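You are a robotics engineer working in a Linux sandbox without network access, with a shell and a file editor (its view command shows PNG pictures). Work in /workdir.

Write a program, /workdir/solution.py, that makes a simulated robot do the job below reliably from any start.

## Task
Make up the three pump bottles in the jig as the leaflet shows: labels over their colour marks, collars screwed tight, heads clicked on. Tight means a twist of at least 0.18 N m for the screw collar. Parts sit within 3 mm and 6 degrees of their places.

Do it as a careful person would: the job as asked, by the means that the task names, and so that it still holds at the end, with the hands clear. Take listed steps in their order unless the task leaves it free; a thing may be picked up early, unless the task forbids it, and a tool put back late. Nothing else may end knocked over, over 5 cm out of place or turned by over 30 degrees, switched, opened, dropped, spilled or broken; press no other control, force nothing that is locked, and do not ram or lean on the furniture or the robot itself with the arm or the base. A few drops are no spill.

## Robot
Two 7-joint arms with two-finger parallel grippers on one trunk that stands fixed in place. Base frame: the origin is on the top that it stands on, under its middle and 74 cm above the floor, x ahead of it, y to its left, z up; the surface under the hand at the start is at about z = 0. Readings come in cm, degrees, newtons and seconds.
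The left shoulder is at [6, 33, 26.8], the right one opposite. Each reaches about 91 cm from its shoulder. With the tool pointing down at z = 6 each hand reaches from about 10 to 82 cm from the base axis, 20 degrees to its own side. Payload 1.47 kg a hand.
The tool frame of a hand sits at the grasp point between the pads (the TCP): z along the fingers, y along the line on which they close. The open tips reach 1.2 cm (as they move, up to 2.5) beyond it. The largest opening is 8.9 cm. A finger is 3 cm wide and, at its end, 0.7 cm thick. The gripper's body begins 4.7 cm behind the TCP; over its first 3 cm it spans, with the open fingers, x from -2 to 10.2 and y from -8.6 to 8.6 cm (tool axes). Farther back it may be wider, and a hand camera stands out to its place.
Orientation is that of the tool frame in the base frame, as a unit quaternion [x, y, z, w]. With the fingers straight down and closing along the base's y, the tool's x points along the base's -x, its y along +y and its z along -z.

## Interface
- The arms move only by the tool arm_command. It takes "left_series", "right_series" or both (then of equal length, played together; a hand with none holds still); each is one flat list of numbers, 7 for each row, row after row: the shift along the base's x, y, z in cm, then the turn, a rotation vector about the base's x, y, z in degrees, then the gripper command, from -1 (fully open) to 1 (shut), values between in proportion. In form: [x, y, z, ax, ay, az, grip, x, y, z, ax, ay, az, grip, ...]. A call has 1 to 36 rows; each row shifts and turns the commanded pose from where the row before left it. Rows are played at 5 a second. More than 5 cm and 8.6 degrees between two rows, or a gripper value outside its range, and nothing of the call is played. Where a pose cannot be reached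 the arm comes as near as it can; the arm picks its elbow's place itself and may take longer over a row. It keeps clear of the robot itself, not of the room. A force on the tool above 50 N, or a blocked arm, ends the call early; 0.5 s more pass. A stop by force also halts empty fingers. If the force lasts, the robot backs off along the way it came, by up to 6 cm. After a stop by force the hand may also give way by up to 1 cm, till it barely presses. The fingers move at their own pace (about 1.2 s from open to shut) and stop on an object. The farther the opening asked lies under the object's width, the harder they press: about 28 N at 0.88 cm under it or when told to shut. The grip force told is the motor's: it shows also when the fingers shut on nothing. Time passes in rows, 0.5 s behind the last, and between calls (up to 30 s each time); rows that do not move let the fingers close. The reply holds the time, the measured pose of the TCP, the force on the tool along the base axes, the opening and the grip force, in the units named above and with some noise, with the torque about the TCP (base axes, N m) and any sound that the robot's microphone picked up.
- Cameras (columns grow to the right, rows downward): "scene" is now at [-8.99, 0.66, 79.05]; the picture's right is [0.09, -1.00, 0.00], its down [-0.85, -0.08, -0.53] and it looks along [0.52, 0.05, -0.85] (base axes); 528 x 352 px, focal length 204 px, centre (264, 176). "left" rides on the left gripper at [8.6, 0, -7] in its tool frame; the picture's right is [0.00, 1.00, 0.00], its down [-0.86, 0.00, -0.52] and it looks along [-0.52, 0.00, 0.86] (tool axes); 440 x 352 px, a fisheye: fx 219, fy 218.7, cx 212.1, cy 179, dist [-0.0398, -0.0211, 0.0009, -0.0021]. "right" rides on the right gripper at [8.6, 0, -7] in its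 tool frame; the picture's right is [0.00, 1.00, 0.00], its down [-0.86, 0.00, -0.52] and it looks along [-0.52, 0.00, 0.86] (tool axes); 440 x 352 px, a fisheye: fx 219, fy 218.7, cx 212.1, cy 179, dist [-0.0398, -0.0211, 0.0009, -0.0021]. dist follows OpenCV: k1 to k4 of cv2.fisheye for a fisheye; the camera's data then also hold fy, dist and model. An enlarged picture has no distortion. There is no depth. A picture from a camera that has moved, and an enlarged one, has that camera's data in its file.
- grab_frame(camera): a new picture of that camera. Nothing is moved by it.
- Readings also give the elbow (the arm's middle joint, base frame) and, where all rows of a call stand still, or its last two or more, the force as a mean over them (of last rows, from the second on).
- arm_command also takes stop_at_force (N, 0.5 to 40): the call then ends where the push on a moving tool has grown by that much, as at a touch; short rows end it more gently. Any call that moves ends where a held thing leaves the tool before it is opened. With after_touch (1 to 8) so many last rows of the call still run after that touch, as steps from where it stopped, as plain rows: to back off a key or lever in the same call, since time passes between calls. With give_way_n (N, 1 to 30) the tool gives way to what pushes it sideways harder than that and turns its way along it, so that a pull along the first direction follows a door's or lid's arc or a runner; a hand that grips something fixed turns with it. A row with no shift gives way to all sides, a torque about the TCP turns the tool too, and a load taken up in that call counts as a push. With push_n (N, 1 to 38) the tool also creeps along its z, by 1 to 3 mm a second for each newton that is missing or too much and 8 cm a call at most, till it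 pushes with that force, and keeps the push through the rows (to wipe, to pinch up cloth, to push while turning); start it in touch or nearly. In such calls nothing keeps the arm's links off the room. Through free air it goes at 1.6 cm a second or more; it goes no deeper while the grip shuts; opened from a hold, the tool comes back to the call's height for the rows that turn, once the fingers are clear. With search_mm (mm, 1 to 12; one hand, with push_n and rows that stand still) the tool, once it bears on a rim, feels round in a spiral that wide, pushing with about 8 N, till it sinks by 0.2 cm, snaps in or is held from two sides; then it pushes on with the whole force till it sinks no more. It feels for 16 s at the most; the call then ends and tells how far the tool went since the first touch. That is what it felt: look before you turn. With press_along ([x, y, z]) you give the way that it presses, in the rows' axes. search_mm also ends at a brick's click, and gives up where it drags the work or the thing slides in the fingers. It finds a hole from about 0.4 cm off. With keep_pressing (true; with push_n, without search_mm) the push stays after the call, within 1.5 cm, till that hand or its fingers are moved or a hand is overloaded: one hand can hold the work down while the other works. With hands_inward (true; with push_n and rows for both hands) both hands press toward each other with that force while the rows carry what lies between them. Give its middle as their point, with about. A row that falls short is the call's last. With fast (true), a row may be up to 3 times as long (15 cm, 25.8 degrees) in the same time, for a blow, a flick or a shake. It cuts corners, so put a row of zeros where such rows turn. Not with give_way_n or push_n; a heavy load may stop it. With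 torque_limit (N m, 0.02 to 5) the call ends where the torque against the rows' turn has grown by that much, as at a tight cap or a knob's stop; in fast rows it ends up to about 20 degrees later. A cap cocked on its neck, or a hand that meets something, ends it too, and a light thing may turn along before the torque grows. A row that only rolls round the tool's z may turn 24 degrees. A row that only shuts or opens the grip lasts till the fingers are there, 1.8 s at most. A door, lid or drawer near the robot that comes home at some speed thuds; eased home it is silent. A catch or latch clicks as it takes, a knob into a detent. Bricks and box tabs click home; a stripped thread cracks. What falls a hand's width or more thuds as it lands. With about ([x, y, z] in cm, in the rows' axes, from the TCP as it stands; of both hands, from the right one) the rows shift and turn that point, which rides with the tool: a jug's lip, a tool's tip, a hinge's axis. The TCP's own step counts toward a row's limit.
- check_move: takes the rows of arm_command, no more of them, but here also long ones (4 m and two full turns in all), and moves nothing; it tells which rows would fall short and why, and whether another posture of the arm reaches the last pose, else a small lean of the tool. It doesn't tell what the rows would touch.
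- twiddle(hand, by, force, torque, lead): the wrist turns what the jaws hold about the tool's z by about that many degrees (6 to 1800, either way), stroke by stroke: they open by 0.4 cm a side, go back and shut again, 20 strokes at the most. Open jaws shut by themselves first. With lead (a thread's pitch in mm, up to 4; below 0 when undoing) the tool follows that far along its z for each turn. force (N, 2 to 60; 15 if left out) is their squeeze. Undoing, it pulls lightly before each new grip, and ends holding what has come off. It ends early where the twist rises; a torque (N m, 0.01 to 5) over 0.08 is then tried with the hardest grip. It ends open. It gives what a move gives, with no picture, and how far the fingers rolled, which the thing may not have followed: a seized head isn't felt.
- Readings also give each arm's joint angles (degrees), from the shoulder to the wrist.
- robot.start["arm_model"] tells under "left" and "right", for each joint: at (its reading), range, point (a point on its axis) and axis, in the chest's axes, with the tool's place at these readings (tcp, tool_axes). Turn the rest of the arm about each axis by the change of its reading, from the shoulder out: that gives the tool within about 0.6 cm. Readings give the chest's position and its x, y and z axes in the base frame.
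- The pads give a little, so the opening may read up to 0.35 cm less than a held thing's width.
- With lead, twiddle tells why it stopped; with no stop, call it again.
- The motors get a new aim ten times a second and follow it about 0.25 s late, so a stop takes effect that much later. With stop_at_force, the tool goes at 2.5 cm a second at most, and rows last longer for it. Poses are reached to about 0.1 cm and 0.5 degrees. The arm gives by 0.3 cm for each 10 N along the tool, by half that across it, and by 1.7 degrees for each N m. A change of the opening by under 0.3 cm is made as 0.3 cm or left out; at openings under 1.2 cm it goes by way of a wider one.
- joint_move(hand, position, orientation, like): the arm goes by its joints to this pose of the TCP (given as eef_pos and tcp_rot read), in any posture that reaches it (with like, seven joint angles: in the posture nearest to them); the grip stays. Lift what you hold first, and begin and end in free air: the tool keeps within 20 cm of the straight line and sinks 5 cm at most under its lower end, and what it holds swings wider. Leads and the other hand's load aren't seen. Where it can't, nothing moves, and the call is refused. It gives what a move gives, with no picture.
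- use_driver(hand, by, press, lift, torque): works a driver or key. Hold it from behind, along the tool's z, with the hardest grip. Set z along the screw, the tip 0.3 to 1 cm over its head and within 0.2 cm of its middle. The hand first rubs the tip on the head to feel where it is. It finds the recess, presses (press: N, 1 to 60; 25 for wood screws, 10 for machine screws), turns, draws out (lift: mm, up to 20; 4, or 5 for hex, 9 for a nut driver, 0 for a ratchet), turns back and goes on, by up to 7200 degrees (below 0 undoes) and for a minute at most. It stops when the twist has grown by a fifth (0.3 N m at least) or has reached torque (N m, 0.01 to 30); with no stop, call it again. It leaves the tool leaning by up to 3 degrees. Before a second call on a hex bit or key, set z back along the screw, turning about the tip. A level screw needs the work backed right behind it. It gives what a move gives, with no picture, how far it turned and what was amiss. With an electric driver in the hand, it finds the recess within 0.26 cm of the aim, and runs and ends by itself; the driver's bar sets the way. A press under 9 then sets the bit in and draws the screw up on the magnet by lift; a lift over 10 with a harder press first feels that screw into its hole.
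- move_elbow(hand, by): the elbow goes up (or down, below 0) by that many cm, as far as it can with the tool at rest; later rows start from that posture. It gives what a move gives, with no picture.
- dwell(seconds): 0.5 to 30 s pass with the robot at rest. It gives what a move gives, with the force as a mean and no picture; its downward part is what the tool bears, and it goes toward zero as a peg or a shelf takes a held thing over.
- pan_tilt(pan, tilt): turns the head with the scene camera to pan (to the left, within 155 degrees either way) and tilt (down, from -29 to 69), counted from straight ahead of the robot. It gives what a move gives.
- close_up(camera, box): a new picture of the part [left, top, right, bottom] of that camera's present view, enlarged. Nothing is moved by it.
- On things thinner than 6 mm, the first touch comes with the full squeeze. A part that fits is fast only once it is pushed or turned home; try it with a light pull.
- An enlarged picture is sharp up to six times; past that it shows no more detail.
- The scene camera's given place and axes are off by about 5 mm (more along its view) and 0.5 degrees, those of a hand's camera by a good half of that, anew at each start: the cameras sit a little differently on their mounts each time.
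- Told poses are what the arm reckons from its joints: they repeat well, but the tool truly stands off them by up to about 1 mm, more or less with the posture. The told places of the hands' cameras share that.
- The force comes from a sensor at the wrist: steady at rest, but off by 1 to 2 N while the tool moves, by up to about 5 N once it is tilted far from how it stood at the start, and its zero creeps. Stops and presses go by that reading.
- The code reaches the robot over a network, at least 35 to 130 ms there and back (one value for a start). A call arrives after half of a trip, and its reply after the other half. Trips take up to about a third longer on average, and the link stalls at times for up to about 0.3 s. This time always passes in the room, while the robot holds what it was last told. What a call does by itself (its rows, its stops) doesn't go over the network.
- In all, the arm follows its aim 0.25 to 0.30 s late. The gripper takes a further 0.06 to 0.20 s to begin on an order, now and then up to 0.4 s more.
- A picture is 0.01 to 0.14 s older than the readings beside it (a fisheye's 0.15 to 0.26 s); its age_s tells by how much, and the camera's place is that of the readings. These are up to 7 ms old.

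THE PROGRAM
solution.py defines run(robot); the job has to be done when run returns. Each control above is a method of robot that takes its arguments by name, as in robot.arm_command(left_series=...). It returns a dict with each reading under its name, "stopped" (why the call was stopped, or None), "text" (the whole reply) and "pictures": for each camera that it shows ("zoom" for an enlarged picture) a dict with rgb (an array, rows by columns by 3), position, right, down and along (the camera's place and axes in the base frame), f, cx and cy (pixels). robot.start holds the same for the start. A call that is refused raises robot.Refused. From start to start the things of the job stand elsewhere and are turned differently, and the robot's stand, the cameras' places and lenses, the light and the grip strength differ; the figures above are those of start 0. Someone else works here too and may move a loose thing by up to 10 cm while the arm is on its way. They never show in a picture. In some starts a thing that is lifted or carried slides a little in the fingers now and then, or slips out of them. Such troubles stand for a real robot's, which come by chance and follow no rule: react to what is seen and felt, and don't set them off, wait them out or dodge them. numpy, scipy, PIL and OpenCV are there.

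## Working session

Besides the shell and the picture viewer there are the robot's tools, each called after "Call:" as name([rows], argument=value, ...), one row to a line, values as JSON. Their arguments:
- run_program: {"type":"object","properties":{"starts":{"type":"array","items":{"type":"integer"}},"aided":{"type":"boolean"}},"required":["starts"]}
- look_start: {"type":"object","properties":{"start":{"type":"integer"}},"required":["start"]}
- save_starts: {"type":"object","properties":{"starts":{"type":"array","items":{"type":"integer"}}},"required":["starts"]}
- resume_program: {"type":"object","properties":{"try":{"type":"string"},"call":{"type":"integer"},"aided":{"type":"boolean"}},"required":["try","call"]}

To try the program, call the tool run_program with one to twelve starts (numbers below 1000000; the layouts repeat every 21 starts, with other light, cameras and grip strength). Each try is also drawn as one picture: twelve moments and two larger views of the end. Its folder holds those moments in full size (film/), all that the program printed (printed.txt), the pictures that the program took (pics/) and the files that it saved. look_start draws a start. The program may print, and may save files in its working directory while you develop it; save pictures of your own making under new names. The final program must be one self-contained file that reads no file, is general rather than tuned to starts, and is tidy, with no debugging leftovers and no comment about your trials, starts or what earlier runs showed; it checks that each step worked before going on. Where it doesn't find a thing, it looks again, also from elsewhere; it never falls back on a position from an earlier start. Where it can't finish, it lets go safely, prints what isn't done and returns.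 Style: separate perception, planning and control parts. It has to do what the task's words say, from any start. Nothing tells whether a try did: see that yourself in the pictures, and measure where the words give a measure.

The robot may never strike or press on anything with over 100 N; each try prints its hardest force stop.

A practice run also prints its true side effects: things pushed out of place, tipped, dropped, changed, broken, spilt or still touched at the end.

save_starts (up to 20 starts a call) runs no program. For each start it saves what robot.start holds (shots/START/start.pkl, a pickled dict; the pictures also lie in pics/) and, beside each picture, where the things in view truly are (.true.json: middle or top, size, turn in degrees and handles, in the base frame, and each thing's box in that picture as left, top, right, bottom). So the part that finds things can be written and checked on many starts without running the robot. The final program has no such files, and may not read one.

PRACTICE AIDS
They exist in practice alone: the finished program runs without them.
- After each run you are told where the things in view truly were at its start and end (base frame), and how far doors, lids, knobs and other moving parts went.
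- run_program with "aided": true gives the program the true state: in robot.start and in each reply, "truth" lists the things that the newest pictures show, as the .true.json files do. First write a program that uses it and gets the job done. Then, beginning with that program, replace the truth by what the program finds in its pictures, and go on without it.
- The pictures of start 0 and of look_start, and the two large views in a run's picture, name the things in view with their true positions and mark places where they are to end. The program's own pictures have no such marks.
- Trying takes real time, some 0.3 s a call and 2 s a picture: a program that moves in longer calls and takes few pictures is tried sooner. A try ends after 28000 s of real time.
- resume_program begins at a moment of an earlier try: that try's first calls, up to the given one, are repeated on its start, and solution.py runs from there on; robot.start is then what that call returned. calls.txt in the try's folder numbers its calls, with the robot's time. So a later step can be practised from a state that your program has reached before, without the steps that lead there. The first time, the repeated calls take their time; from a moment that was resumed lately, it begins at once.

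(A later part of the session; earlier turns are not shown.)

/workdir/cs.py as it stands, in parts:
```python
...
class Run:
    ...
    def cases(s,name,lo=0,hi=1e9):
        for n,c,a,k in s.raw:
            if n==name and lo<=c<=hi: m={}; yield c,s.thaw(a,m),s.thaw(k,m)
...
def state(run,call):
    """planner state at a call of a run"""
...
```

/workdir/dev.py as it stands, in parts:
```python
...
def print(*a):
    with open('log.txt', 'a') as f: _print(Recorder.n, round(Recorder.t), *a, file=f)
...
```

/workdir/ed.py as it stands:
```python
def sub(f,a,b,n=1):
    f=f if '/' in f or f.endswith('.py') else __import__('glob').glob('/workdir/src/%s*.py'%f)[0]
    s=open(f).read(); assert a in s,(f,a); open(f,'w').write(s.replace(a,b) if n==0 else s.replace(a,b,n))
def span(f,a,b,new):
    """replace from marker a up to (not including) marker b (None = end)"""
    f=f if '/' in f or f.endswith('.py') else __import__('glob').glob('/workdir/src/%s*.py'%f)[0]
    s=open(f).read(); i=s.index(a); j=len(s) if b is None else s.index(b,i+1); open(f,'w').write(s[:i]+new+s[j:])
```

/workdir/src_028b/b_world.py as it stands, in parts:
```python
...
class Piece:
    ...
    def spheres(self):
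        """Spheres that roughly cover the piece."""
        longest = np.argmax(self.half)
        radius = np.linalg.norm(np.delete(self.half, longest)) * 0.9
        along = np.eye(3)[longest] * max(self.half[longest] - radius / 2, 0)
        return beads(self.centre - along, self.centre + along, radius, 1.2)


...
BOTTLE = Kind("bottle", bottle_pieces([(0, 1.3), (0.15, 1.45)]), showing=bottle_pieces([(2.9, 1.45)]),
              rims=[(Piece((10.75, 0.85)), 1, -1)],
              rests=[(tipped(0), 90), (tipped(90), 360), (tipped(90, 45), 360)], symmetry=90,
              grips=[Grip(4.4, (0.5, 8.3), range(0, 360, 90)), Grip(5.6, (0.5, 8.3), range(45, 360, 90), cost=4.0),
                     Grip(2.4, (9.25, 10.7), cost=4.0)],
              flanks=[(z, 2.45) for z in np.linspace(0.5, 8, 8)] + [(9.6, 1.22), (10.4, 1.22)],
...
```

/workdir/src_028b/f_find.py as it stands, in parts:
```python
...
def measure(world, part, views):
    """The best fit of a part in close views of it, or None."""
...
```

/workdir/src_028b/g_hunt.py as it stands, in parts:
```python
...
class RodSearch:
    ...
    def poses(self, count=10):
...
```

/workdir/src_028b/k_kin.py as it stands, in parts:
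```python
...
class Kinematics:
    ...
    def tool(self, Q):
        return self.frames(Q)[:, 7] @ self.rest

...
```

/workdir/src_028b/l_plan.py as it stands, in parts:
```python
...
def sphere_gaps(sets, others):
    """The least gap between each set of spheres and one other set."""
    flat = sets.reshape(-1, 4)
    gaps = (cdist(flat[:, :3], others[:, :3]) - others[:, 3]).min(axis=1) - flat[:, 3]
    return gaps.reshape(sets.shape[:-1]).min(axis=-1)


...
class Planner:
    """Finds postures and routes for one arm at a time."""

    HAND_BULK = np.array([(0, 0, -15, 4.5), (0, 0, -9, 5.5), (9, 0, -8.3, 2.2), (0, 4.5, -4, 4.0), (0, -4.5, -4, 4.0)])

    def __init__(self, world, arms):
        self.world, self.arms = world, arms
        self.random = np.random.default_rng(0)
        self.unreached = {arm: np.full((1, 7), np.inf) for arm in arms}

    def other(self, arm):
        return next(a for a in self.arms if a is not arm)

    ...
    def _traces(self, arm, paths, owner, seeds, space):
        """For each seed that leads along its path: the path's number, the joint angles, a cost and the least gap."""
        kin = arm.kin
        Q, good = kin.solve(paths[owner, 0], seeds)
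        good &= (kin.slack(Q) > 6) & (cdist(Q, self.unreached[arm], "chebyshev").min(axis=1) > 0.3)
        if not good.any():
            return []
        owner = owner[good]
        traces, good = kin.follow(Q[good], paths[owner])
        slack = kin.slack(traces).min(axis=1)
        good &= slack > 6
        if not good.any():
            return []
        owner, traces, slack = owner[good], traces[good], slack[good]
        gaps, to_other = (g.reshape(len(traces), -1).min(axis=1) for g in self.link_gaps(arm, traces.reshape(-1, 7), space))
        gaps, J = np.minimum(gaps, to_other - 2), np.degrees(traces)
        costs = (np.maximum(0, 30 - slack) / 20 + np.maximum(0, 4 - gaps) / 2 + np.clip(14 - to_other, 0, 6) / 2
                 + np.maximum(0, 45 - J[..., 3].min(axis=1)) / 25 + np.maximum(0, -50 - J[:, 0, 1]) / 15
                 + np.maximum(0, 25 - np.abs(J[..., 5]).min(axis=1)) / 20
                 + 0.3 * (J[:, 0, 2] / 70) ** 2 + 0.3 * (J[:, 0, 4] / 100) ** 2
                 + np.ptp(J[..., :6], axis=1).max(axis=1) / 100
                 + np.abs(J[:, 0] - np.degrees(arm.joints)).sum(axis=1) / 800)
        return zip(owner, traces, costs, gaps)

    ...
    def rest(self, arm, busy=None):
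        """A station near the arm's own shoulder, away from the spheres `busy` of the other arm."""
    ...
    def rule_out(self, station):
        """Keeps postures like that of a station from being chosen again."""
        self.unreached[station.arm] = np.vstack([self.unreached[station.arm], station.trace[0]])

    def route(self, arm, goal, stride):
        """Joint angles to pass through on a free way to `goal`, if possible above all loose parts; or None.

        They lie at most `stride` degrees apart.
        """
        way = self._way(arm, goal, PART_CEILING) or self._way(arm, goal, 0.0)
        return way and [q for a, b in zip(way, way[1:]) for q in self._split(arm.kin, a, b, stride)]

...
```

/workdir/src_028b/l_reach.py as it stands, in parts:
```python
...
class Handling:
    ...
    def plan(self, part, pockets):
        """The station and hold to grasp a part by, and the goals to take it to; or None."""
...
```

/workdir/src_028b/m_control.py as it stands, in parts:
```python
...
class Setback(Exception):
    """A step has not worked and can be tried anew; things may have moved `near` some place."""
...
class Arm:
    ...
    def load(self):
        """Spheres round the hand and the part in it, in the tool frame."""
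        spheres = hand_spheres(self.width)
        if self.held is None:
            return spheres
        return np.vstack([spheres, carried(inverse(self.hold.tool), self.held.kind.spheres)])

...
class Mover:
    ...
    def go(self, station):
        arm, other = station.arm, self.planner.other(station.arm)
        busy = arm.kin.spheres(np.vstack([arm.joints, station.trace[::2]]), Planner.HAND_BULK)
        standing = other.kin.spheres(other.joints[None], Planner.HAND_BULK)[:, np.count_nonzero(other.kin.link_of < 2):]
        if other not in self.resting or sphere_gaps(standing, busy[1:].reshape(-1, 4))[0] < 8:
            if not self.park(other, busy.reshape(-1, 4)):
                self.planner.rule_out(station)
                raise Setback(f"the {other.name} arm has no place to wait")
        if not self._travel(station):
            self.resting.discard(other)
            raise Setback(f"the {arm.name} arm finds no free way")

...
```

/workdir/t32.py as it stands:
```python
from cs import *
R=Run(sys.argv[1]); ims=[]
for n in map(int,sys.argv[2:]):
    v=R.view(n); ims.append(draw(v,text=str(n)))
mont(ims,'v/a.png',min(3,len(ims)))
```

Call:
run_program(starts=[64,70,80,81,96,97,98,99,100,101,102,103], aided=true)

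```text
start 64: the program ran to its end; ended at 3010 s after 2056 calls; force stops 0; side effects: pump collar2 on the floor; picture: runs/029_start64/film.png
truly, at the start (base frame, cm): pink refill bottle middle [26.8, 7.2, 6.3], turned -46.0 degrees; pump insert middle [46.0, 17.5, 7.7], turned -90.0 degrees; green refill bottle middle [24.8, -2.3, 6.3], turned 141.0 degrees; pump insert middle [46.0, 11.5, 7.7], turned -90.0 degrees; blue refill bottle middle [42.6, -35.5, 6.3], turned 158.0 degrees; pump insert middle [46.0, 5.5, 7.7], turned -90.0 degrees; screw collar middle [21.5, -37.3, 1.6], turned 151.0 degrees; pump head middle [20.7, -54.0, 1.3], turned -154.0 degrees; screw collar middle [46.2, -49.2, 1.8], turned -42.0 degrees; pump head middle [32.8, -39.0, 2.2], turned 117.0 degrees; screw collar middle [36.1, -53.6, 1.4], turned 162.0 degrees; pump head middle [49.5, -29.9, 2.2], turned 70.0 degrees; pump bottle leaflet middle [64.6, -12.7, 13.3], turned -90.0 degrees; bottle jig middle [39.0, -15.5, 3.1], turned -90.0 degrees; pump kit board middle [37.0, -15.5, 5.2], turned -90.0 degrees
truly, at the end (base frame, cm): pink refill bottle middle [39.0, -7.0, 7.7], turned -90.0 degrees; pump insert middle [39.0, -24.0, 10.5], turned 101.0 degrees; green refill bottle middle [39.1, -15.6, 7.7], turned -90.0 degrees; pump insert middle [39.0, -7.0, 10.5], turned -113.0 degrees; blue refill bottle middle [39.0, -24.0, 7.7], turned -88.0 degrees; pump insert middle [39.1, -15.6, 10.5], turned -116.0 degrees; screw collar middle [39.0, -7.0, 12.7], turned -38.0 degrees; pump head middle [20.7, -54.0, 1.3], turned -154.0 degrees; screw collar middle [39.0, -24.0, 12.7], turned -43.0 degrees; pump head middle [32.8, -39.0, 2.2], turned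 117.0 degrees; pump head middle [49.5, -29.9, 2.2], turned 70.0 degrees; bottle jig middle [39.0, -15.5, 3.1], turned -90.0 degrees; pump kit board middle [37.0, -15.5, 5.2], turned -90.0 degrees

start 70: the program ran to its end; ended at 1030 s after 698 calls; force stops 0; side effects: none; picture: runs/029_start70/film.png
truly, at the start (base frame, cm): pink refill bottle middle [29.9, -6.8, 6.3], turned -121.0 degrees; pump insert middle [46.0, 17.5, 7.7], turned -90.0 degrees; green refill bottle middle [36.4, 19.3, 6.3], turned 151.0 degrees; pump insert middle [46.0, 11.5, 7.7], turned -90.0 degrees; blue refill bottle middle [44.0, -41.3, 6.3], turned 21.0 degrees; pump insert middle [46.0, 5.5, 7.7], turned -90.0 degrees; screw collar middle [42.1, -47.6, 1.8], turned -2.0 degrees; pump head middle [35.6, -43.1, 2.2], turned -58.0 degrees; screw collar middle [34.3, -53.6, 1.4], turned 168.0 degrees; pump head middle [30.2, -16.2, 2.2], turned -30.0 degrees; screw collar middle [49.0, -22.8, 1.8], turned 149.0 degrees; pump head middle [26.6, -41.4, 2.2], turned 43.0 degrees; pump bottle leaflet middle [64.1, -14.5, 13.3], turned -92.0 degrees; bottle jig middle [39.0, -15.5, 3.1], turned -90.0 degrees; pump kit board middle [37.0, -15.5, 5.2], turned -90.0 degrees
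truly, at the end (base frame, cm): pink refill bottle middle [38.9, -7.0, 7.7], turned -90.0 degrees; pump insert middle [46.0, 17.5, 7.7], turned -90.0 degrees; green refill bottle middle [39.0, -15.4, 7.7], turned -89.0 degrees; pump insert middle [46.0, 11.5, 7.7], turned -90.0 degrees; blue refill bottle middle [18.0, 12.6, 2.6], turned 67.0 degrees; pump insert middle [46.0, 5.5, 7.7], turned -90.0 degrees; screw collar middle [42.1, -47.6, 1.8], turned -2.0 degrees; pump head middle [35.6, -43.1, 2.2], turned -58.0 degrees; screw collar middle [34.3, -53.6, 1.4], turned 168.0 degrees; pump head middle [30.2, -16.2, 2.2], turned -30.0 degrees; screw collar middle [49.0, -22.8, 1.8], turned 149.0 degrees; pump head middle [26.6, -41.4, 2.2], turned 43.0 degrees; bottle jig middle [39.0, -15.5, 3.1], turned -90.0 degrees; pump kit board middle [37.0, -15.5, 5.2], turned -90.0 degrees

start 80: the program ran to its end; ended at 3515 s after 2418 calls; force stops 0; side effects: none; picture: runs/029_start80/film.png
truly, at the start (base frame, cm): pink refill bottle middle [25.2, 6.2, 6.3], turned 177.0 degrees; pump insert middle [46.0, 27.5, 7.7], turned -90.0 degrees; green refill bottle middle [23.7, 23.3, 6.3], turned 89.0 degrees; pump insert middle [46.0, 21.5, 7.7], turned -90.0 degrees; blue refill bottle middle [29.4, -12.9, 6.3], turned 50.0 degrees; pump insert middle [46.0, 15.5, 7.7], turned -90.0 degrees; screw collar middle [48.5, -34.6, 1.8], turned -27.0 degrees; pump head middle [49.6, -7.9, 2.2], turned -106.0 degrees; screw collar middle [24.1, -39.4, 1.8], turned 177.0 degrees; pump head middle [46.8, -14.5, 2.2], turned -179.0 degrees; screw collar middle [42.6, -34.4, 1.8], turned -155.0 degrees; pump head middle [44.6, -25.3, 2.2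], turned 19.0 degrees; bottle jig middle [39.0, -5.5, 3.1], turned -90.0 degrees; pump kit board middle [37.0, -5.5, 5.2], turned -90.0 degrees; pump bottle leaflet middle [64.1, -6.4, 13.3], turned -88.0 degrees
truly, at the end (base frame, cm): pink refill bottle middle [39.0, 3.0, 7.7], turned -90.0 degrees; pump insert middle [39.0, 3.0, 10.5], turned -119.0 degrees; green refill bottle middle [39.0, -5.5, 7.7], turned -91.0 degrees; pump insert middle [39.0, -5.5, 10.5], turned -110.0 degrees; blue refill bottle middle [39.0, -14.0, 7.7], turned -90.0 degrees; pump insert middle [39.1, -14.0, 10.5], turned 91.0 degrees; screw collar middle [39.0, 3.0, 12.7], turned -171.0 degrees; pump head middle [38.0, -14.0, 16.7], turned -89.0 degrees; screw collar middle [39.0, -14.0, 12.7], turned -83.0 degrees; pump head middle [38.0, -5.5, 16.7], turned -91.0 degrees; screw collar middle [39.0, -5.5, 12.7], turned -100.0 degrees; pump head middle [37.9, 3.0, 16.8], turned -91.0 degrees

start 81: the program ran to its end; ended at 2075 s after 1398 calls; force stops 0; side effects: none; picture: runs/029_start81/film.png
truly, at the start (base frame, cm): pink refill bottle middle [24.2, 3.2, 6.3], turned -56.0 degrees; pump insert middle [46.0, 37.5, 7.7], turned -90.0 degrees; green refill bottle middle [37.7, 38.8, 6.3], turned 74.0 degrees; pump insert middle [46.0, 31.5, 7.7], turned -90.0 degrees; blue refill bottle middle [43.8, -24.0, 6.3], turned 104.0 degrees; pump insert middle [46.0, 25.5, 7.7], turned -90.0 degrees; screw collar middle [50.8, 15.3, 1.8], turned 100.0 degrees; pump head middle [29.7, -20.8, 2.2], turned -4.0 degrees; screw collar middle [35.0, -30.9, 1.8], turned 113.0 degrees; pump head middle [46.5, -33.6, 1.0], turned 23.0 degrees;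 screw collar middle [29.5, -11.1, 1.8], turned 106.0 degrees; pump head middle [50.0, -10.7, 2.2], turned 32.0 degrees; bottle jig middle [39.0, 4.5, 3.1], turned -90.0 degrees; pump bottle leaflet middle [64.4, 1.1, 13.3], turned -89.0 degrees; pump kit board middle [37.0, 4.5, 5.2], turned -90.0 degrees
truly, at the end (base frame, cm): pink refill bottle middle [39.0, 13.0, 7.7], turned -90.0 degrees; pump insert middle [39.1, 13.0, 10.5], turned -125.0 degrees; green refill bottle middle [39.0, 4.5, 7.7], turned -90.0 degrees; pump insert middle [39.0, 4.5, 10.5], turned -125.0 degrees; blue refill bottle middle [39.0, -4.0, 7.7], turned -90.0 degrees; pump insert middle [39.0, -4.0, 10.5], turned -131.0 degrees; screw collar middle [39.0, 4.5, 12.7], turned -133.0 degrees; pump head middle [37.9, 4.5, 16.8], turned -89.0 degrees; screw collar middle [39.0, 13.0, 12.7], turned 149.0 degrees; pump head middle [38.0, 13.0, 16.8], turned -90.0 degrees; screw collar middle [39.0, -4.0, 12.7], turned -83.0 degrees; pump head middle [37.9, -3.9, 16.7], turned -91.0 degrees; bottle jig middle [39.0, 4.5, 3.1], turned -90.0 degrees; pump kit board middle [37.0, 4.5, 5.2], turned -90.0 degrees; pump bottle leaflet middle [64.4, 1.1, 13.3], turned -89.0 degrees

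start 96: the program ran to its end; ended at 2925 s after 1938 calls; force stops 0; side effects: none; picture: runs/029_start96/film.png
truly, at the start (base frame, cm): pink refill bottle middle [31.5, 31.0, 6.3], turned -117.0 degrees; pump insert middle [46.0, 27.5, 7.7], turned -90.0 degrees; green refill bottle middle [39.8, 40.4, 2.2], turned 5.0 degrees; pump insert middle [46.0, 21.5, 7.7], turned -90.0 degrees; blue refill bottle middle [40.3, -29.1, 6.3], turned 108.0 degrees; pump insert middle [46.0, 15.5, 7.7], turned -90.0 degrees; screw collar middle [22.3, -13.3, 1.8], turned 28.0 degrees; pump head middle [20.9, -25.7, 1.3], turned 171.0 degrees; screw collar middle [25.3, -5.1, 1.8], turned -107.0 degrees; pump head middle [49.1, -41.2, 2.2], turned 94.0 degrees; screw collar middle [52.8, -30.8, 1.5], turned 45.0 degrees; pump head middle [32.8, -35.4, 2.2], turned -142.0 degrees; bottle jig middle [39.0, -5.5, 3.1], turned -90.0 degrees; pump kit board middle [37.0, -5.5, 5.2], turned -90.0 degrees; pump bottle leaflet middle [63.8, -3.3, 13.3], turned -89.0 degrees
truly, at the end (base frame, cm): pink refill bottle middle [39.0, 3.0, 7.7], turned -91.0 degrees; pump insert middle [39.0, 3.0, 10.5], turned -129.0 degrees; green refill bottle middle [39.0, -5.5, 7.7], turned -90.0 degrees; pump insert middle [39.0, -5.6, 10.5], turned -156.0 degrees; blue refill bottle middle [39.0, -14.0, 7.7], turned -90.0 degrees; pump insert middle [39.0, -14.0, 10.5], turned 22.0 degrees; screw collar middle [39.0, -5.5, 12.7], turned -133.0 degrees; pump head middle [38.0, -14.0, 16.8], turned -90.0 degrees; screw collar middle [39.0, 3.0, 12.7], turned 89.0 degrees; pump head middle [37.9, 3.0, 16.8], turned -91.0 degrees; screw collar middle [39.0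, -14.0, 12.7], turned -128.0 degrees; pump head middle [37.9, -5.5, 16.7], turned -92.0 degrees

start 97: the program ran to its end; ended at 2448 s after 1496 calls; force stops 0; side effects: none; picture: runs/029_start97/film.png
truly, at the start (base frame, cm): pink refill bottle middle [59.2, 23.4, 2.2], turned -120.0 degrees; pump insert middle [46.0, 27.5, 7.7], turned -90.0 degrees; green refill bottle middle [23.6, 23.6, 6.3], turned -37.0 degrees; pump insert middle [46.0, 21.5, 7.7], turned -90.0 degrees; blue refill bottle middle [49.9, -10.6, 6.3], turned -32.0 degrees; pump insert middle [46.0, 15.5, 7.7], turned -90.0 degrees; screw collar middle [49.1, 1.9, 1.8], turned -30.0 degrees; pump head middle [32.9, -47.2, 1.3], turned 160.0 degrees; screw collar middle [49.1, -17.7, 1.8], turned -14.0 degrees; pump head middle [45.0, -35.0, 2.2], turned -148.0 degrees; screw collar middle [25.8, -5.5, 1.8], turned -2.0 degrees; pump head middle [26.2, -34.9, 2.2], turned -103.0 degrees; bottle jig middle [39.0, -5.5, 3.1], turned -90.0 degrees; pump kit board middle [37.0, -5.5, 5.2], turned -90.0 degrees; pump bottle leaflet middle [64.0, -5.5, 13.3], turned -90.0 degrees
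truly, at the end (base frame, cm): pink refill bottle middle [39.0, 3.0, 7.7], turned -90.0 degrees; pump insert middle [39.0, 3.0, 10.5], turned -100.0 degrees; green refill bottle middle [39.0, -5.5, 7.7], turned -91.0 degrees; pump insert middle [39.0, -5.5, 10.5], turned -124.0 degrees; blue refill bottle middle [39.0, -14.0, 7.7], turned -90.0 degrees; pump insert middle [39.0, -14.0, 10.5], turned -114.0 degrees; screw collar middle [39.0, -14.0, 12.7], turned 117.0 degrees; pump head middle [38.0, -14.0, 16.8], turned -90.0 degrees; screw collar middle [39.0, -5.5, 12.7], turned 169.0 degrees; pump head middle [38.0, 3.0, 16.8], turned -91.0 degrees; screw collar middle [39.0, 3.0, 12.7], turned -171.0 degrees; pump head middle [38.0, -5.5, 16.7], turned -90.0 degrees

start 98: the program ran to its end; ended at 2522 s after 1705 calls; force stops 0; side effects: pump collar2 on the floor; picture: runs/029_start98/film.png
truly, at the start (base frame, cm): pink refill bottle middle [15.1, 2.0, 2.2], turned 73.0 degrees; pump insert middle [46.0, 27.5, 7.7], turned -90.0 degrees; green refill bottle middle [38.4, 38.1, 2.2], turned -30.0 degrees; pump insert middle [46.0, 21.5, 7.7], turned -90.0 degrees; blue refill bottle middle [25.3, -49.7, 2.2], turned 5.0 degrees; pump insert middle [46.0, 15.5, 7.7], turned -90.0 degrees; screw collar middle [49.1, -9.5, 1.8], turned -133.0 degrees; pump head middle [41.4, -38.8, 2.2], turned 167.0 degrees; screw collar middle [29.3, -9.4, 1.8], turned 144.0 degrees; pump head middle [39.4, -25.0, 2.2], turned 0.0 degrees; screw collar middle [30.2, -17.3, 1.8], turned -54.0 degrees; pump head middle [36.6, -31.5, 2.2], turned 126.0 degrees; bottle jig middle [39.0, -5.5, 3.1], turned -90.0 degrees; pump kit board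 middle [37.0, -5.5, 5.2], turned -90.0 degrees; pump bottle leaflet middle [64.0, -5.3, 13.3], turned -90.0 degrees
truly, at the end (base frame, cm): pink refill bottle middle [39.0, 3.0, 7.7], turned -90.0 degrees; pump insert middle [39.0, 3.0, 10.5], turned -134.0 degrees; green refill bottle middle [39.0, -5.5, 7.7], turned -89.0 degrees; pump insert middle [39.0, -5.5, 10.5], turned -133.0 degrees; blue refill bottle middle [38.9, -14.0, 7.7], turned -90.0 degrees; pump insert middle [38.9, -14.0, 10.5], turned -120.0 degrees; screw collar middle [39.0, 3.0, 12.7], turned 24.0 degrees; pump head middle [41.4, -38.8, 2.2], turned 167.0 degrees; screw collar middle [39.0, -5.5, 12.7], turned -59.0 degrees; pump head middle [39.4, -25.0, 2.2], turned 0.0 degrees; pump head middle [36.6, -31.5, 2.2], turned 126.0 degrees

start 99: the program ran to its end; ended at 5058 s after 2720 calls; force stops 0; side effects: none; picture: runs/029_start99/film.png
truly, at the start (base frame, cm): pink refill bottle middle [20.6, 14.0, 6.3], turned 115.0 degrees; pump insert middle [41.0, 32.5, 7.7], turned -90.0 degrees; green refill bottle middle [18.6, 26.2, 6.3], turned -70.0 degrees; pump insert middle [41.0, 26.5, 7.7], turned -90.0 degrees; blue refill bottle middle [42.1, -37.2, 6.3], turned 100.0 degrees; pump insert middle [41.0, 20.5, 7.7], turned -90.0 degrees; screw collar middle [42.0, -5.4, 1.8], turned 168.0 degrees; pump head middle [23.0, 0.5, 2.2], turned -93.0 degrees; screw collar middle [43.6, -19.5, 1.8], turned 25.0 degrees; pump head middle [18.6, -5.6, 2.2], turned -179.0 degrees; screw collar middle [17.3, -13.1, 1.8], turned -161.0 degrees; pump head middle [23.2, -39.4, 1.3], turned -107.0 degrees; bottle jig middle [34.0, -0.5, 3.1], turned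 -90.0 degrees; pump bottle leaflet middle [58.9, -0.2, 13.3], turned -90.0 degrees; pump kit board middle [32.0, -0.5, 5.2], turned -90.0 degrees
truly, at the end (base frame, cm): pink refill bottle middle [34.0, 8.0, 7.7], turned -90.0 degrees; green refill bottle middle [34.0, -0.5, 7.7], turned -89.0 degrees; pump insert middle [34.0, -0.5, 10.5], turned -132.0 degrees; blue refill bottle middle [34.0, -9.0, 7.7], turned -90.0 degrees; pump insert middle [34.0, -9.0, 10.5], turned -123.0 degrees; screw collar middle [34.0, 8.0, 12.7], turned -25.0 degrees; pump head middle [33.0, -0.5, 16.7], turned -91.0 degrees; screw collar middle [34.0, -0.5, 12.7], turned -137.0 degrees; pump head middle [33.0, 7.8, 16.8], turned -78.0 degrees; screw collar middle [34.0, -9.0, 12.7], turned 23.0 degrees; pump head middle [43.4, 20.8, 1.8], turned 145.0 degrees

start 100: the program ran to its end; ended at 2303 s after 1500 calls; force stops 0; side effects: none; picture: runs/029_start100/film.png
truly, at the start (base frame, cm): pink refill bottle middle [37.6, 13.6, 6.3], turned 17.0 degrees; pump insert middle [46.0, 27.5, 7.7], turned -90.0 degrees; green refill bottle middle [28.3, 38.3, 2.2], turned 11.0 degrees; pump insert middle [46.0, 21.5, 7.7], turned -90.0 degrees; blue refill bottle middle [29.9, -9.2, 6.3], turned 39.0 degrees; pump insert middle [46.0, 15.5, 7.7], turned -90.0 degrees; screw collar middle [49.7, -9.6, 1.8], turned -108.0 degrees; pump head middle [39.9, -35.4, 2.2], turned -109.0 degrees; screw collar middle [50.2, -15.5, 1.8], turned -30.0 degrees; pump head middle [21.6, -44.6, 1.3], turned 102.0 degrees; screw collar middle [36.1, -40.9, 1.8], turned 25.0 degrees; pump head middle [47.5, -34.0, 2.2], turned 151.0 degrees; pump bottle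 leaflet middle [64.8, 1.2, 13.3], turned -90.0 degrees; bottle jig middle [39.0, -5.5, 3.1], turned -90.0 degrees; pump kit board middle [37.0, -5.5, 5.2], turned -90.0 degrees
truly, at the end (base frame, cm): pink refill bottle middle [39.0, 3.0, 7.7], turned -91.0 degrees; pump insert middle [39.0, 3.0, 10.5], turned -120.0 degrees; green refill bottle middle [39.0, -5.5, 7.7], turned -90.0 degrees; pump insert middle [39.0, -5.5, 10.5], turned -115.0 degrees; blue refill bottle middle [39.0, -14.0, 7.7], turned -90.0 degrees; pump insert middle [39.0, -14.1, 10.5], turned -124.0 degrees; screw collar middle [39.0, -5.5, 12.7], turned 68.0 degrees; pump head middle [38.0, -5.5, 16.7], turned -91.0 degrees; screw collar middle [39.0, -14.0, 12.7], turned 135.0 degrees; pump head middle [38.0, 3.0, 16.8], turned -91.0 degrees; screw collar middle [39.0, 3.0, 12.7], turned -87.0 degrees; pump head middle [38.0, -14.1, 16.8], turned -91.0 degrees

start 101: the program ran to its end; ended at 5288 s after 3439 calls; force stops 0; side effects: none; picture: runs/029_start101/film.png
truly, at the start (base frame, cm): pink refill bottle middle [25.2, 6.2, 6.3], turned 177.0 degrees; pump insert middle [46.0, 27.5, 7.7], turned -90.0 degrees; green refill bottle middle [23.7, 23.3, 6.3], turned 89.0 degrees; pump insert middle [46.0, 21.5, 7.7], turned -90.0 degrees; blue refill bottle middle [29.4, -12.9, 6.3], turned 50.0 degrees; pump insert middle [46.0, 15.5, 7.7], turned -90.0 degrees; screw collar middle [48.5, -34.6, 1.8], turned -27.0 degrees; pump head middle [49.6, -7.9, 2.2], turned -106.0 degrees; screw collar middle [24.1, -39.4, 1.8], turned 177.0 degrees; pump head middle [46.8, -14.5, 2.2], turned -179.0 degrees; screw collar middle [42.6, -34.4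, 1.8], turned -155.0 degrees; pump head middle [44.6, -25.3, 2.2], turned 19.0 degrees; bottle jig middle [39.0, -5.5, 3.1], turned -90.0 degrees; pump kit board middle [37.0, -5.5, 5.2], turned -90.0 degrees; pump bottle leaflet middle [64.1, -6.4, 13.3], turned -88.0 degrees
truly, at the end (base frame, cm): pink refill bottle middle [39.0, 2.9, 7.7], turned -90.0 degrees; pump insert middle [39.1, 2.9, 10.5], turned -129.0 degrees; green refill bottle middle [39.0, -5.5, 7.7], turned -89.0 degrees; pump insert middle [39.0, -5.4, 10.5], turned -124.0 degrees; blue refill bottle middle [39.0, -14.1, 7.7], turned -90.0 degrees; pump insert middle [40.6, -8.2, 10.6], turned 20.0 degrees; screw collar middle [48.5, -34.6, 1.8], turned -27.0 degrees; pump head middle [48.5, -8.8, 1.9], turned -44.0 degrees; screw collar middle [24.1, -39.4, 1.8], turned 177.0 degrees; pump head middle [46.7, -13.9, 1.8], turned -176.0 degrees; screw collar middle [42.6, -34.4, 1.8], turned -155.0 degrees; pump head middle [44.6, -25.3, 2.2], turned 19.0 degrees; bottle jig middle [39.0, -5.5, 3.1], turned -90.0 degrees; pump bottle leaflet middle [62.9, -5.7, 13.3], turned -91.0 degrees; pump kit board middle [37.0, -5.5, 5.2], turned -90.0 degrees

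start 102: the program ran to its end; ended at 809 s after 513 calls; force stops 0; side effects: none; picture: runs/029_start102/film.png
truly, at the start (base frame, cm): pink refill bottle middle [24.2, 3.2, 6.3], turned -56.0 degrees; pump insert middle [46.0, 37.5, 7.7], turned -90.0 degrees; green refill bottle middle [37.7, 38.8, 6.3], turned 74.0 degrees; pump insert middle [46.0, 31.5, 7.7], turned -90.0 degrees; blue refill bottle middle [43.8, -24.0, 6.3], turned 104.0 degrees; pump insert middle [46.0, 25.5, 7.7], turned -90.0 degrees; screw collar middle [50.8, 15.3, 1.8], turned 100.0 degrees; pump head middle [29.7, -20.8, 2.2], turned -4.0 degrees; screw collar middle [35.0, -30.9, 1.8], turned 113.0 degrees; pump head middle [46.5, -33.6, 1.0], turned 23.0 degrees; screw collar middle [29.5, -11.1, 1.8], turned 106.0 degrees; pump head middle [50.0, -10.7, 2.2], turned 32.0 degrees; bottle jig middle [39.0, 4.5, 3.1], turned -90.0 degrees; pump bottle leaflet middle [64.4, 1.1, 13.3], turned -89.0 degrees; pump kit board middle [37.0, 4.5, 5.2], turned -90.0 degrees
truly, at the end (base frame, cm): pink refill bottle middle [39.1, 13.0, 7.7], turned -90.0 degrees; pump insert middle [44.0, 25.9, 1.8], turned -16.0 degrees; green refill bottle middle [39.0, 4.4, 7.7], turned -90.0 degrees; pump insert middle [39.1, 12.9, 10.5], turned -124.0 degrees; blue refill bottle middle [39.0, -4.1, 7.7], turned -90.0 degrees; pump insert middle [39.0, 4.4, 10.5], turned -110.0 degrees; screw collar middle [50.8, 15.3, 1.8], turned 100.0 degrees; pump head middle [29.7, -20.8, 2.2], turned -4.0 degrees; screw collar middle [35.0, -30.9, 1.8], turned 113.0 degrees; pump head middle [46.5, -33.6, 1.0], turned 23.0 degrees; screw collar middle [29.5, -11.1, 1.8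], turned 106.0 degrees; pump head middle [50.0, -10.7, 2.2], turned 32.0 degrees; bottle jig middle [39.0, 4.5, 3.1], turned -90.0 degrees; pump kit board middle [37.0, 4.5, 5.2], turned -90.0 degrees; pump bottle leaflet middle [64.4, 1.1, 13.3], turned -89.0 degrees

start 103: the program ran to its end; ended at 3077 s after 2013 calls; force stops 0; side effects: none; picture: runs/029_start103/film.png
truly, at the start (base frame, cm): pink refill bottle middle [25.3, 15.0, 6.3], turned -64.0 degrees; pump insert middle [46.0, 27.5, 7.7], turned -90.0 degrees; green refill bottle middle [60.1, 23.2, 2.2], turned 122.0 degrees; pump insert middle [46.0, 21.5, 7.7], turned -90.0 degrees; blue refill bottle middle [45.2, -38.0, 6.3], turned -87.0 degrees; pump insert middle [46.0, 15.5, 7.7], turned -90.0 degrees; screw collar middle [25.4, 6.1, 1.8], turned 40.0 degrees; pump head middle [31.5, -39.7, 2.2], turned -67.0 degrees; screw collar middle [42.5, -32.5, 1.8], turned -88.0 degrees; pump head middle [47.5, -25.4, 2.2], turned -177.0 degrees; screw collar middle [48.1, -12.2, 1.8], turned 56.0 degrees; pump head middle [15.7, -5.1, 1.3], turned 131.0 degrees; bottle jig middle [39.0, -5.5, 3.1], turned -90.0 degrees; pump kit board middle [37.0, -5.5, 5.2], turned -90.0 degrees; pump bottle leaflet middle [63.8, -6.3, 13.3], turned -90.0 degrees
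truly, at the end (base frame, cm): pink refill bottle middle [39.0, 3.0, 7.7], turned -91.0 degrees; pump insert middle [39.1, 3.0, 10.5], turned -134.0 degrees; green refill bottle middle [39.0, -5.5, 7.7], turned -90.0 degrees; pump insert middle [39.0, -5.6, 10.5], turned -116.0 degrees; blue refill bottle middle [39.0, -14.0, 7.7], turned -90.0 degrees; pump insert middle [39.0, -14.1, 10.5], turned -109.0 degrees; screw collar middle [39.0, -14.0, 12.7], turned 175.0 degrees; pump head middle [38.0, -5.6, 16.8], turned -90.0 degrees; screw collar middle [39.0, -5.5, 12.7], turned 115.0 degrees; pump head middle [38.0, 3.0, 16.7], turned -91.0 degrees; screw collar middle [39.0, 3.0, 12.7], turned -127.0 degrees; pump head middle [37.9, -14.1, 16.7], turned -90.0 degrees
```

```bash
cd /workdir; for s in 64 70 80 81 96 97 98 99 100 101 102 103; do echo "== $s drops $(grep -c DROP runs/029_start$s/log.txt) $(grep -E 'Giving|All three|Traceback' runs/029_start$s/log.txt | cut -c1-120)"; done; for s in 70 99 101 102; do echo "== $s"; grep -E "DROP|Setback|Giving|does not sit|REFUSED|Traceback" runs/029_start$s/log.txt | grep -v "test drop" | tail -22 | cut -c1-150; done
```

```text
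== 64 drops 5 2054 3006 Giving up: one collar is not to be found.
== 70 drops 5 696 1027 Giving up: the left arm has no place to wait.
== 80 drops 4 2418 3515 All three bottles are made up.
== 81 drops 3 1398 2075 All three bottles are made up.
== 96 drops 5 1938 2925 All three bottles are made up.
== 97 drops 6 1496 2448 All three bottles are made up.
== 98 drops 4 1703 2517 Giving up: one collar is not to be found.
== 99 drops 6 2719 5056 Giving up: no camera can be brought to look.
== 100 drops 4 1500 2303 All three bottles are made up.
== 101 drops 6 3437 5284 Giving up: one insert is not to be found.
== 102 drops 1 511 805 Giving up: no insert can be grasped.
== 103 drops 6 2013 3077 All three bottles are made up.
== 70
131 184 DROP green bottle [41.94 -2.97 16.45]
327 462 DROP blue bottle [ 39.73 -25.38  14.46]
395 555 DROP blue bottle [ 31.83 -32.54  15.92]
498 713 DROP blue bottle [33.9   7.08 15.11]
610 891 DROP blue bottle [29.74  9.53 20.65]
647 940 Setback: the left arm has no place to wait.
655 954 Setback: the left arm has no place to wait.
663 968 Setback: the left arm has no place to wait.
671 981 Setback: the left arm has no place to wait.
679 995 Setback: the left arm has no place to wait.
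687 1008 Setback: the left arm has no place to wait.
695 1022 Setback: the left arm has no place to wait.
696 1027 Giving up: the left arm has no place to wait.
== 99
966 1520 DROP head [ 24.2  -39.58  13.29]
1034 1621 DROP head [ 20.73 -38.9   16.06]
1068 1668    REFUSED joint_move it found no way there; nothing moved
1166 1826 DROP head [ 30.83 -11.14  22.1 ]
1286 2010 DROP head [40.68 23.4  19.49]
1333 2146    REFUSED joint_move it found no way there; nothing moved
1499 2410 Setback: one head is not to be found.
1584 2530 Setback: the head is no longer where it was.
1813 2839 Setback: one head is not to be found.
1979 3069 Setback: one head is not to be found.
2156 3314 Setback: one head is not to be found.
2335 3559 Setback: one head is not to be found.
2412 3665 Setback: the head is no longer where it was.
2481 3748 Setback: the head is no longer where it was.
2605 4011 Setback: no camera can be brought to look.
2693 4364 Setback: no camera can be brought to look.
2698 4519 Setback: no camera can be brought to look.
2703 4645 Setback: no camera can be brought to look.
2708 4770 Setback: no camera can be brought to look.
2713 4897 Setback: no camera can be brought to look.
2718 5024 Setback: no camera can be brought to look.
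2719 5056 Giving up: no camera can be brought to look.
== 101
165 249 DROP green bottle [32.49 26.87 16.9 ]
475 696 DROP insert [45.95 15.51 21.96]
527 763 DROP insert [42.11 -8.79 28.62]
670 968 Setback: no insert can be grasped.
691 1014 Setback: the hand met something on its way to the insert.
932 1365 Setback: the hand met something on its way to the insert.
1006 1478 Setback: the hand met something on its way to the insert.
1248 1839 Setback: no insert can be grasped.
1271 1886 Setback: the hand met something on its way to the insert.
1531 2276 Setback: the hand met something on its way to the insert.
1807 2677 Setback: the hand met something on its way to the insert.
1880 2782 Setback: no insert can be grasped.
1910 2838 DROP insert [44.06  0.49 16.7 ]
2178 3275 DROP insert [ 40.83 -12.01  19.46]
2457 3768 Setback: one insert is not to be found.
2626 4034 Setback: one insert is not to be found.
2767 4248 Setback: one insert is not to be found.
2934 4506 Setback: one insert is not to be found.
3102 4764 Setback: one insert is not to be found.
3280 5047 Setback: one insert is not to be found.
3436 5279 Setback: one insert is not to be found.
3437 5284 Giving up: one insert is not to be found.
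== 102
248 355 DROP insert [42.22 18.2  24.99]
426 629 Setback: no insert can be grasped.
442 660 Setback: no insert can be grasped.
458 690 Setback: no insert can be grasped.
474 721 Setback: no insert can be grasped.
484 743 Setback: no insert can be grasped.
494 765 Setback: no insert can be grasped.
510 796 Setback: no insert can be grasped.
511 805 Giving up: no insert can be grasped.
```

```bash
cd /workdir && awk '$1>=608' runs/029_start70/log.txt | cut -c1-200 | head -30; cat > t71.py <<'E'
from cs import *
R,W,pl,H=state('029_start70',646)
for n in range(628,656):
    name,kw,r=R.log[n]
    if name=='joint_move': print(n,name,kw['hand'],np.array(kw['position']),np.array(kw['like']).round())
for a in R.arms: print(a.name,np.degrees(a.joints),a.tool[:3,3],a.width)
print([(p.name,p.middle,round(p.tilt)) for p in W.parts if p.kind is BOTTLE])
E
python3 t71.py; cat t35.py
```

```text
609 890    ## arm_command None thud
610 891 DROP blue bottle [29.74  9.53 20.65]
610 891 Setback: test drop 5.
633 919 candidate blue bottle 0.58 [17.97 12.55  2.38] None True
640 932 locate blue bottle (0.53, array([0.53, 0.53]), array([18.03, 12.53,  2.52]), 97)
647 940 locate blue bottle (0.53, array([0.54, 0.51]), array([18.03, 12.57,  2.55]), 97)
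647 940 plan blue bottle [22.95 10.51  3.18] 97 right cost 7.6 w 4.4 pitch 65 stage
647 940 Setback: the left arm has no place to wait.
655 954 locate blue bottle (0.53, array([0.51, 0.54]), array([18.03, 12.57,  2.53]), 97)
655 954 plan blue bottle [22.95 10.51  3.18] 97 right cost 7.7 w 4.4 pitch 65 stage
655 954 Setback: the left arm has no place to wait.
663 968 locate blue bottle (0.52, array([0.53, 0.5 ]), array([17.99, 12.58,  2.57]), 97)
663 968 plan blue bottle [22.92 10.53  3.21] 97 right cost 7.9 w 4.4 pitch 65 stage
663 968 Setback: the left arm has no place to wait.
671 981 locate blue bottle (0.5, array([0.49, 0.52]), array([18.01, 12.57,  2.56]), 97)
671 981 plan blue bottle [22.93 10.52  3.2 ] 97 right cost 8.5 w 4.4 pitch 55 stage
671 981 Setback: the left arm has no place to wait.
679 995 locate blue bottle (0.53, array([0.55, 0.51]), array([18.02, 12.55,  2.55]), 97)
679 995 plan blue bottle [22.95 10.51  3.19] 97 right cost 8.7 w 4.4 pitch 65 stage
679 995 Setback: the left arm has no place to wait.
687 1008 locate blue bottle (0.52, array([0.51, 0.53]), array([18.02, 12.57,  2.56]), 97)
687 1008 plan blue bottle [22.95 10.52  3.2 ] 97 right cost 8.8 w 4.4 pitch 55 stage
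687 1008 Setback: the left arm has no place to wait.
695 1022 locate blue bottle (0.53, array([0.55, 0.51]), array([18.03, 12.54,  2.58]), 97)
695 1022 plan blue bottle [22.96 10.49  3.23] 97 right cost 8.8 w 4.4 pitch 65 stage
695 1022 Setback: the left arm has no place to wait.
696 1027 Giving up: the left arm has no place to wait.
698 1030 Not done: the mounting of the left bottle, the left insert, the left collar, the left head, the middle bottle, the middle insert, the middle collar, the middle head, the right bottle, the rig
698 1030 end real 958 cpu 150
629 joint_move left [26.47  8.89 32.07] [ 39. -27.   9. 126.   3.  87.  56.]
630 joint_move left [28.12  5.38 31.1 ] [ 41. -13.  10. 115.   0.  91.  -9.]
634 joint_move left [19.1  10.6  19.51] [ 48. -35.  10. 152.   6.  70.  -6.]
637 joint_move left [21.   12.12 19.1 ] [ 41. -34.   7. 152.  11.  71.  61.]
638 joint_move left [22.91 13.69 18.9 ] [ 34. -32.   3. 152.  15.  72. 127.]
641 joint_move left [23.06 11.91 19.03] [ 38. -26.   4. 147.  12.  74. 114.]
644 joint_move left [20.64 11.11 19.25] [ 46. -31.   6. 150.   7.  72.  47.]
645 joint_move left [18.42 10.31 19.64] [ 55. -36.   8. 152.   2.  70. -20.]
649 joint_move left [18.42 10.35 19.67] [ 56. -36.   7. 152.   1.  70. -20.]
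652 joint_move left [20.58 10.97 19.34] [ 52. -31.   1. 150.   5.  72.  49.]
653 joint_move left [23.06 11.95 19.06] [ 48. -26.  -5. 147.   8.  73. 118.]
left [ 55.8 -35.5   6.6 152.3   1.5  70.1 -19.6] [18.43 10.31 19.61] 5.28
right [-19.2 -36.7  -0.5 136.1  -0.4  69.5   0.5] [ 37.98 -44.57  32.79] 3.41
[('green bottle', array([ 39.  , -15.51,   9.15]), 0), ('pink bottle', array([38.98, -7.04,  9.15]), 0)]
from cs import *
from t11 import desc
R,W,pl,H=state(sys.argv[1],int(sys.argv[2]))
for p in W.parts: print(p.name,p.pocket,p.middle,round(p.tilt))
for p in W.parts:
    if p.kind is COLLAR and p.pocket is not None: W.line_up(p)
part=[p for p in W.loose(KIND[sys.argv[3]])][0]
pockets=W.vacant(part.kind); print(pockets)
for ch in H.choices(part,pockets):
    goals,steep,left,_=ch
    t0=time.process_time(); hs=H.holds(part,ch) if goals else []
    f=H.pick_station(part,ch)
    print(len(goals),steep,left,'holds',len(hs),f and desc(part,f[0],f[1],H.put_station(f[0].arm,part,f[1],goals)),'%.1fs'%(time.process_time()-t0))
```

```bash
cd /workdir && cat > t71.py <<'E'
from cs import *
R,W,pl,H=state('029_start70',647)
for c,(W2,part,views),k in R.cases('measure',647,647): part.T=measure(W2,part,views).T
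W.parts=[p for p in W.parts if p.name!=part.name]+[part]
print([(p.name,p.middle,round(p.tilt)) for p in W.parts if p.kind is BOTTLE])
st,hold,goals=H.plan(part,[2]); arm=st.arm; other=pl.other(arm); print(arm.name,st.cost,np.degrees(st.trace[0]),st.poses[2][:3,3],st.poses[2][:3,2])
busy=arm.kin.spheres(np.vstack([arm.joints,st.trace[::2]]),Planner.HAND_BULK).reshape(-1,4)
s=pl.rest(other,busy); print(s and (s.cost,np.degrees(s.trace[0]),s.poses[0][:3,3]))
if s:
    t0=time.time(); print(pl.route(other,s.trace[0],100),time.time()-t0)
s=pl.rest(other); print(s and (s.cost,np.degrees(s.trace[0]),s.poses[0][:3,3]))
m=other.kin.spheres(s.trace[:1],other.load())[0]; L=np.append(other.kin.link_of,[7]*len(other.load()))
for l in range(8): print(l,sphere_gaps(m[L==l][None],busy))
E
python3 t71.py
```

```text
[('green bottle', array([ 39.  , -15.51,   9.15]), 0), ('pink bottle', array([38.98, -7.04,  9.15]), 0), ('blue bottle', array([18.03, 12.57,  2.55]), 97)]
right 7.578064216707848 [ 77.41  14.49  17.94 113.45 -36.3   70.36 -43.47] [15.93 13.35  3.7 ] [ 0.51 -0.15 -0.85]
None
(np.float64(1.4354585080192157), array([-20.  , -36.78,  -0.  , 136.1 ,   0.  ,  69.37,  -0.  ]), array([37.97, 44.64, 32.79]))
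0 [5.92]
1 [6.02]
2 [-4.29]
3 [3.42]
4 [15.72]
5 [20.55]
6 [26.49]
7 [29.83]
```

```bash
cd /workdir && cat > e3.py <<'E'
from ed import *
sub('l_plan','''        self.unreached = {arm''','''        self.berth = 2.0
        self.unreached = {arm''')
sub('l_plan','to_other - 2)','to_other - self.berth)')
sub('l_plan','''    """Finds postures and routes for one arm at a time."""''','''    """Finds postures and routes for one arm at a time, `berth` clear of the other arm's foot."""''')
sub('l_plan','''    def route(self''','''    def widen_berth(self):
        self.berth = min(self.berth + 4, 10)

    def route(self''')
sub('m_','''                self.planner.rule_out(station)
                raise Setback(f"the {other.name} arm has no place''','''                self.planner.rule_out(station)
                self.planner.widen_berth()
                raise Setback(f"the {other.name} arm has no place''')
E
python3 e3.py; cat > t71.py <<'E'
from cs import *
R,W,pl,H=state('029_start70',647)
for c,(W2,part,views),k in R.cases('measure',647,647): part.T=measure(W2,part,views).T
W.parts=[p for p in W.parts if p.name!=part.name]+[part]
for pl.berth in (6,10):
    H.detours=0
    r=H.plan(part,[2])
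    if not r: print('none'); continue
    st,hold,goals=r; arm=st.arm; other=pl.other(arm); print(arm.name,st.cost,np.degrees(st.trace[0]),st.poses[2][:3,3],st.poses[2][:3,2],H.detours)
    busy=arm.kin.spheres(np.vstack([arm.joints,st.trace[::2]]),Planner.HAND_BULK).reshape(-1,4)
    s=pl.rest(other,busy); print(s and (s.cost,np.degrees(s.trace[0]),s.poses[0][:3,3]))
E
python3 t71.py; awk '$1>=400' runs/029_start102/log.txt | cut -c1-200 | head -12; python3 t32.py 029_start102 425 426; cat t58.py
```

```text
left 9.084516261366547 [117.3  -69.79 -40.83 166.99 -45.63  83.06 -92.71] [15.75 13.4   4.07] [ 0.13  0.01 -0.99] 0
(np.float64(1.283933225982594), array([-19.22, -36.78,  -0.57, 136.11,  -0.43,  69.36,   0.4 ]), array([ 37.97, -44.62,  32.79]))
left 9.084516261366547 [117.3  -69.79 -40.83 166.99 -45.63  83.06 -92.71] [15.75 13.4   4.07] [ 0.13  0.01 -0.99] 0
(np.float64(1.283933225982594), array([-19.22, -36.78,  -0.57, 136.11,  -0.43,  69.36,   0.4 ]), array([ 37.97, -44.62,  32.79]))
400 585 aim green bottle 0.59 [ 0.01 -0.02 -0.  ] [38.97  4.44  2.32]
407 600 fit insert [-0.   -0.04] 3 0.07 [0.3 0.7 0.2]
420 620 locate insert (0.39, array([0.68, 0.1 ]), array([43.99, 25.82,  1.78]), 84)
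426 629 locate insert (0.39, array([0.69, 0.07, 0.4 ]), array([44.  , 25.83,  1.77]), 84)
426 629 Setback: no insert can be grasped.
436 651 locate insert (0.36, array([0.67, 0.05]), array([43.95, 25.8 ,  1.79]), 84)
442 660 locate insert (0.35, array([ 0.7 , -0.01,  0.36]), array([43.98, 25.81,  1.76]), 84)
442 660 Setback: no insert can be grasped.
452 682 locate insert (0.36, array([0.67, 0.05]), array([43.95, 25.79,  1.78]), 84)
458 690 locate insert (0.36, array([0.69, 0.03, 0.36]), array([43.96, 25.8 ,  1.77]), 84)
458 690 Setback: no insert can be grasped.
468 712 locate insert (0.36, array([0.66, 0.06]), array([43.99, 25.86,  1.79]), 84)
from cs import *
R,W,pl,H=state(sys.argv[1],int(sys.argv[2]))
part=W.loose(KIND[sys.argv[3]])[0]; kind=part.kind
grip=kind.grips[0]
tools,pitches,costs,groups=ways_to_hold(kind,grip); at=part.T@tools
room=hand_room(grip.width,grip.width+.9)
ok=np.flatnonzero((at[:,2,2]<-.22)&(np.abs(at[:,2,1])<.62))
things=[t for t in W.fixtures()+W.parts if t is not part]
tot=Space(things).clearance(carried(at[ok],room))
own=Space([Thing(kind.name, kind.pieces, pose())]).clearance(carried(tools[ok],hand_spheres(grip.width+.5)))
for p in np.unique(pitches[ok]):
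    m=np.flatnonzero((pitches[ok]==p)&(own>.2)); 
    if not len(m): continue
    k=m[np.argmax(tot[m])]; T=at[ok[k]]; sp=carried(T,room)
    out=[]
    for t in things:
        g=Space([t]).clearance(sp[:,None]); j=np.argmin(g)
        if g[j]<.6: out.append((t.name,round(g[j],2),np.round(room[j],1).tolist()))
    print(p,round(tot[k],2),'x',np.round(T[:3,0],2),'z',np.round(T[:3,2],2),out)Traceback (most recent call last):
  File "/workdir/t32.py", line 4, in <module>
    v=R.view(n); ims.append(draw(v,text=str(n)))
  File "/workdir/cs.py", line 19, in view
    s.at(n); name,kw,r=s.log[n]; p=list(unpack(r)['pictures'].values())[0]; v=s.cams._view(kw['camera'],p); v.call=n; v.truth=r.get('truth'); v.zoom=name=='close_up'
                                   ~~~~~~~~~~~~~~~~~~~~~~~~~~~~~~~~~~~~^^^
IndexError: list index out of range
```

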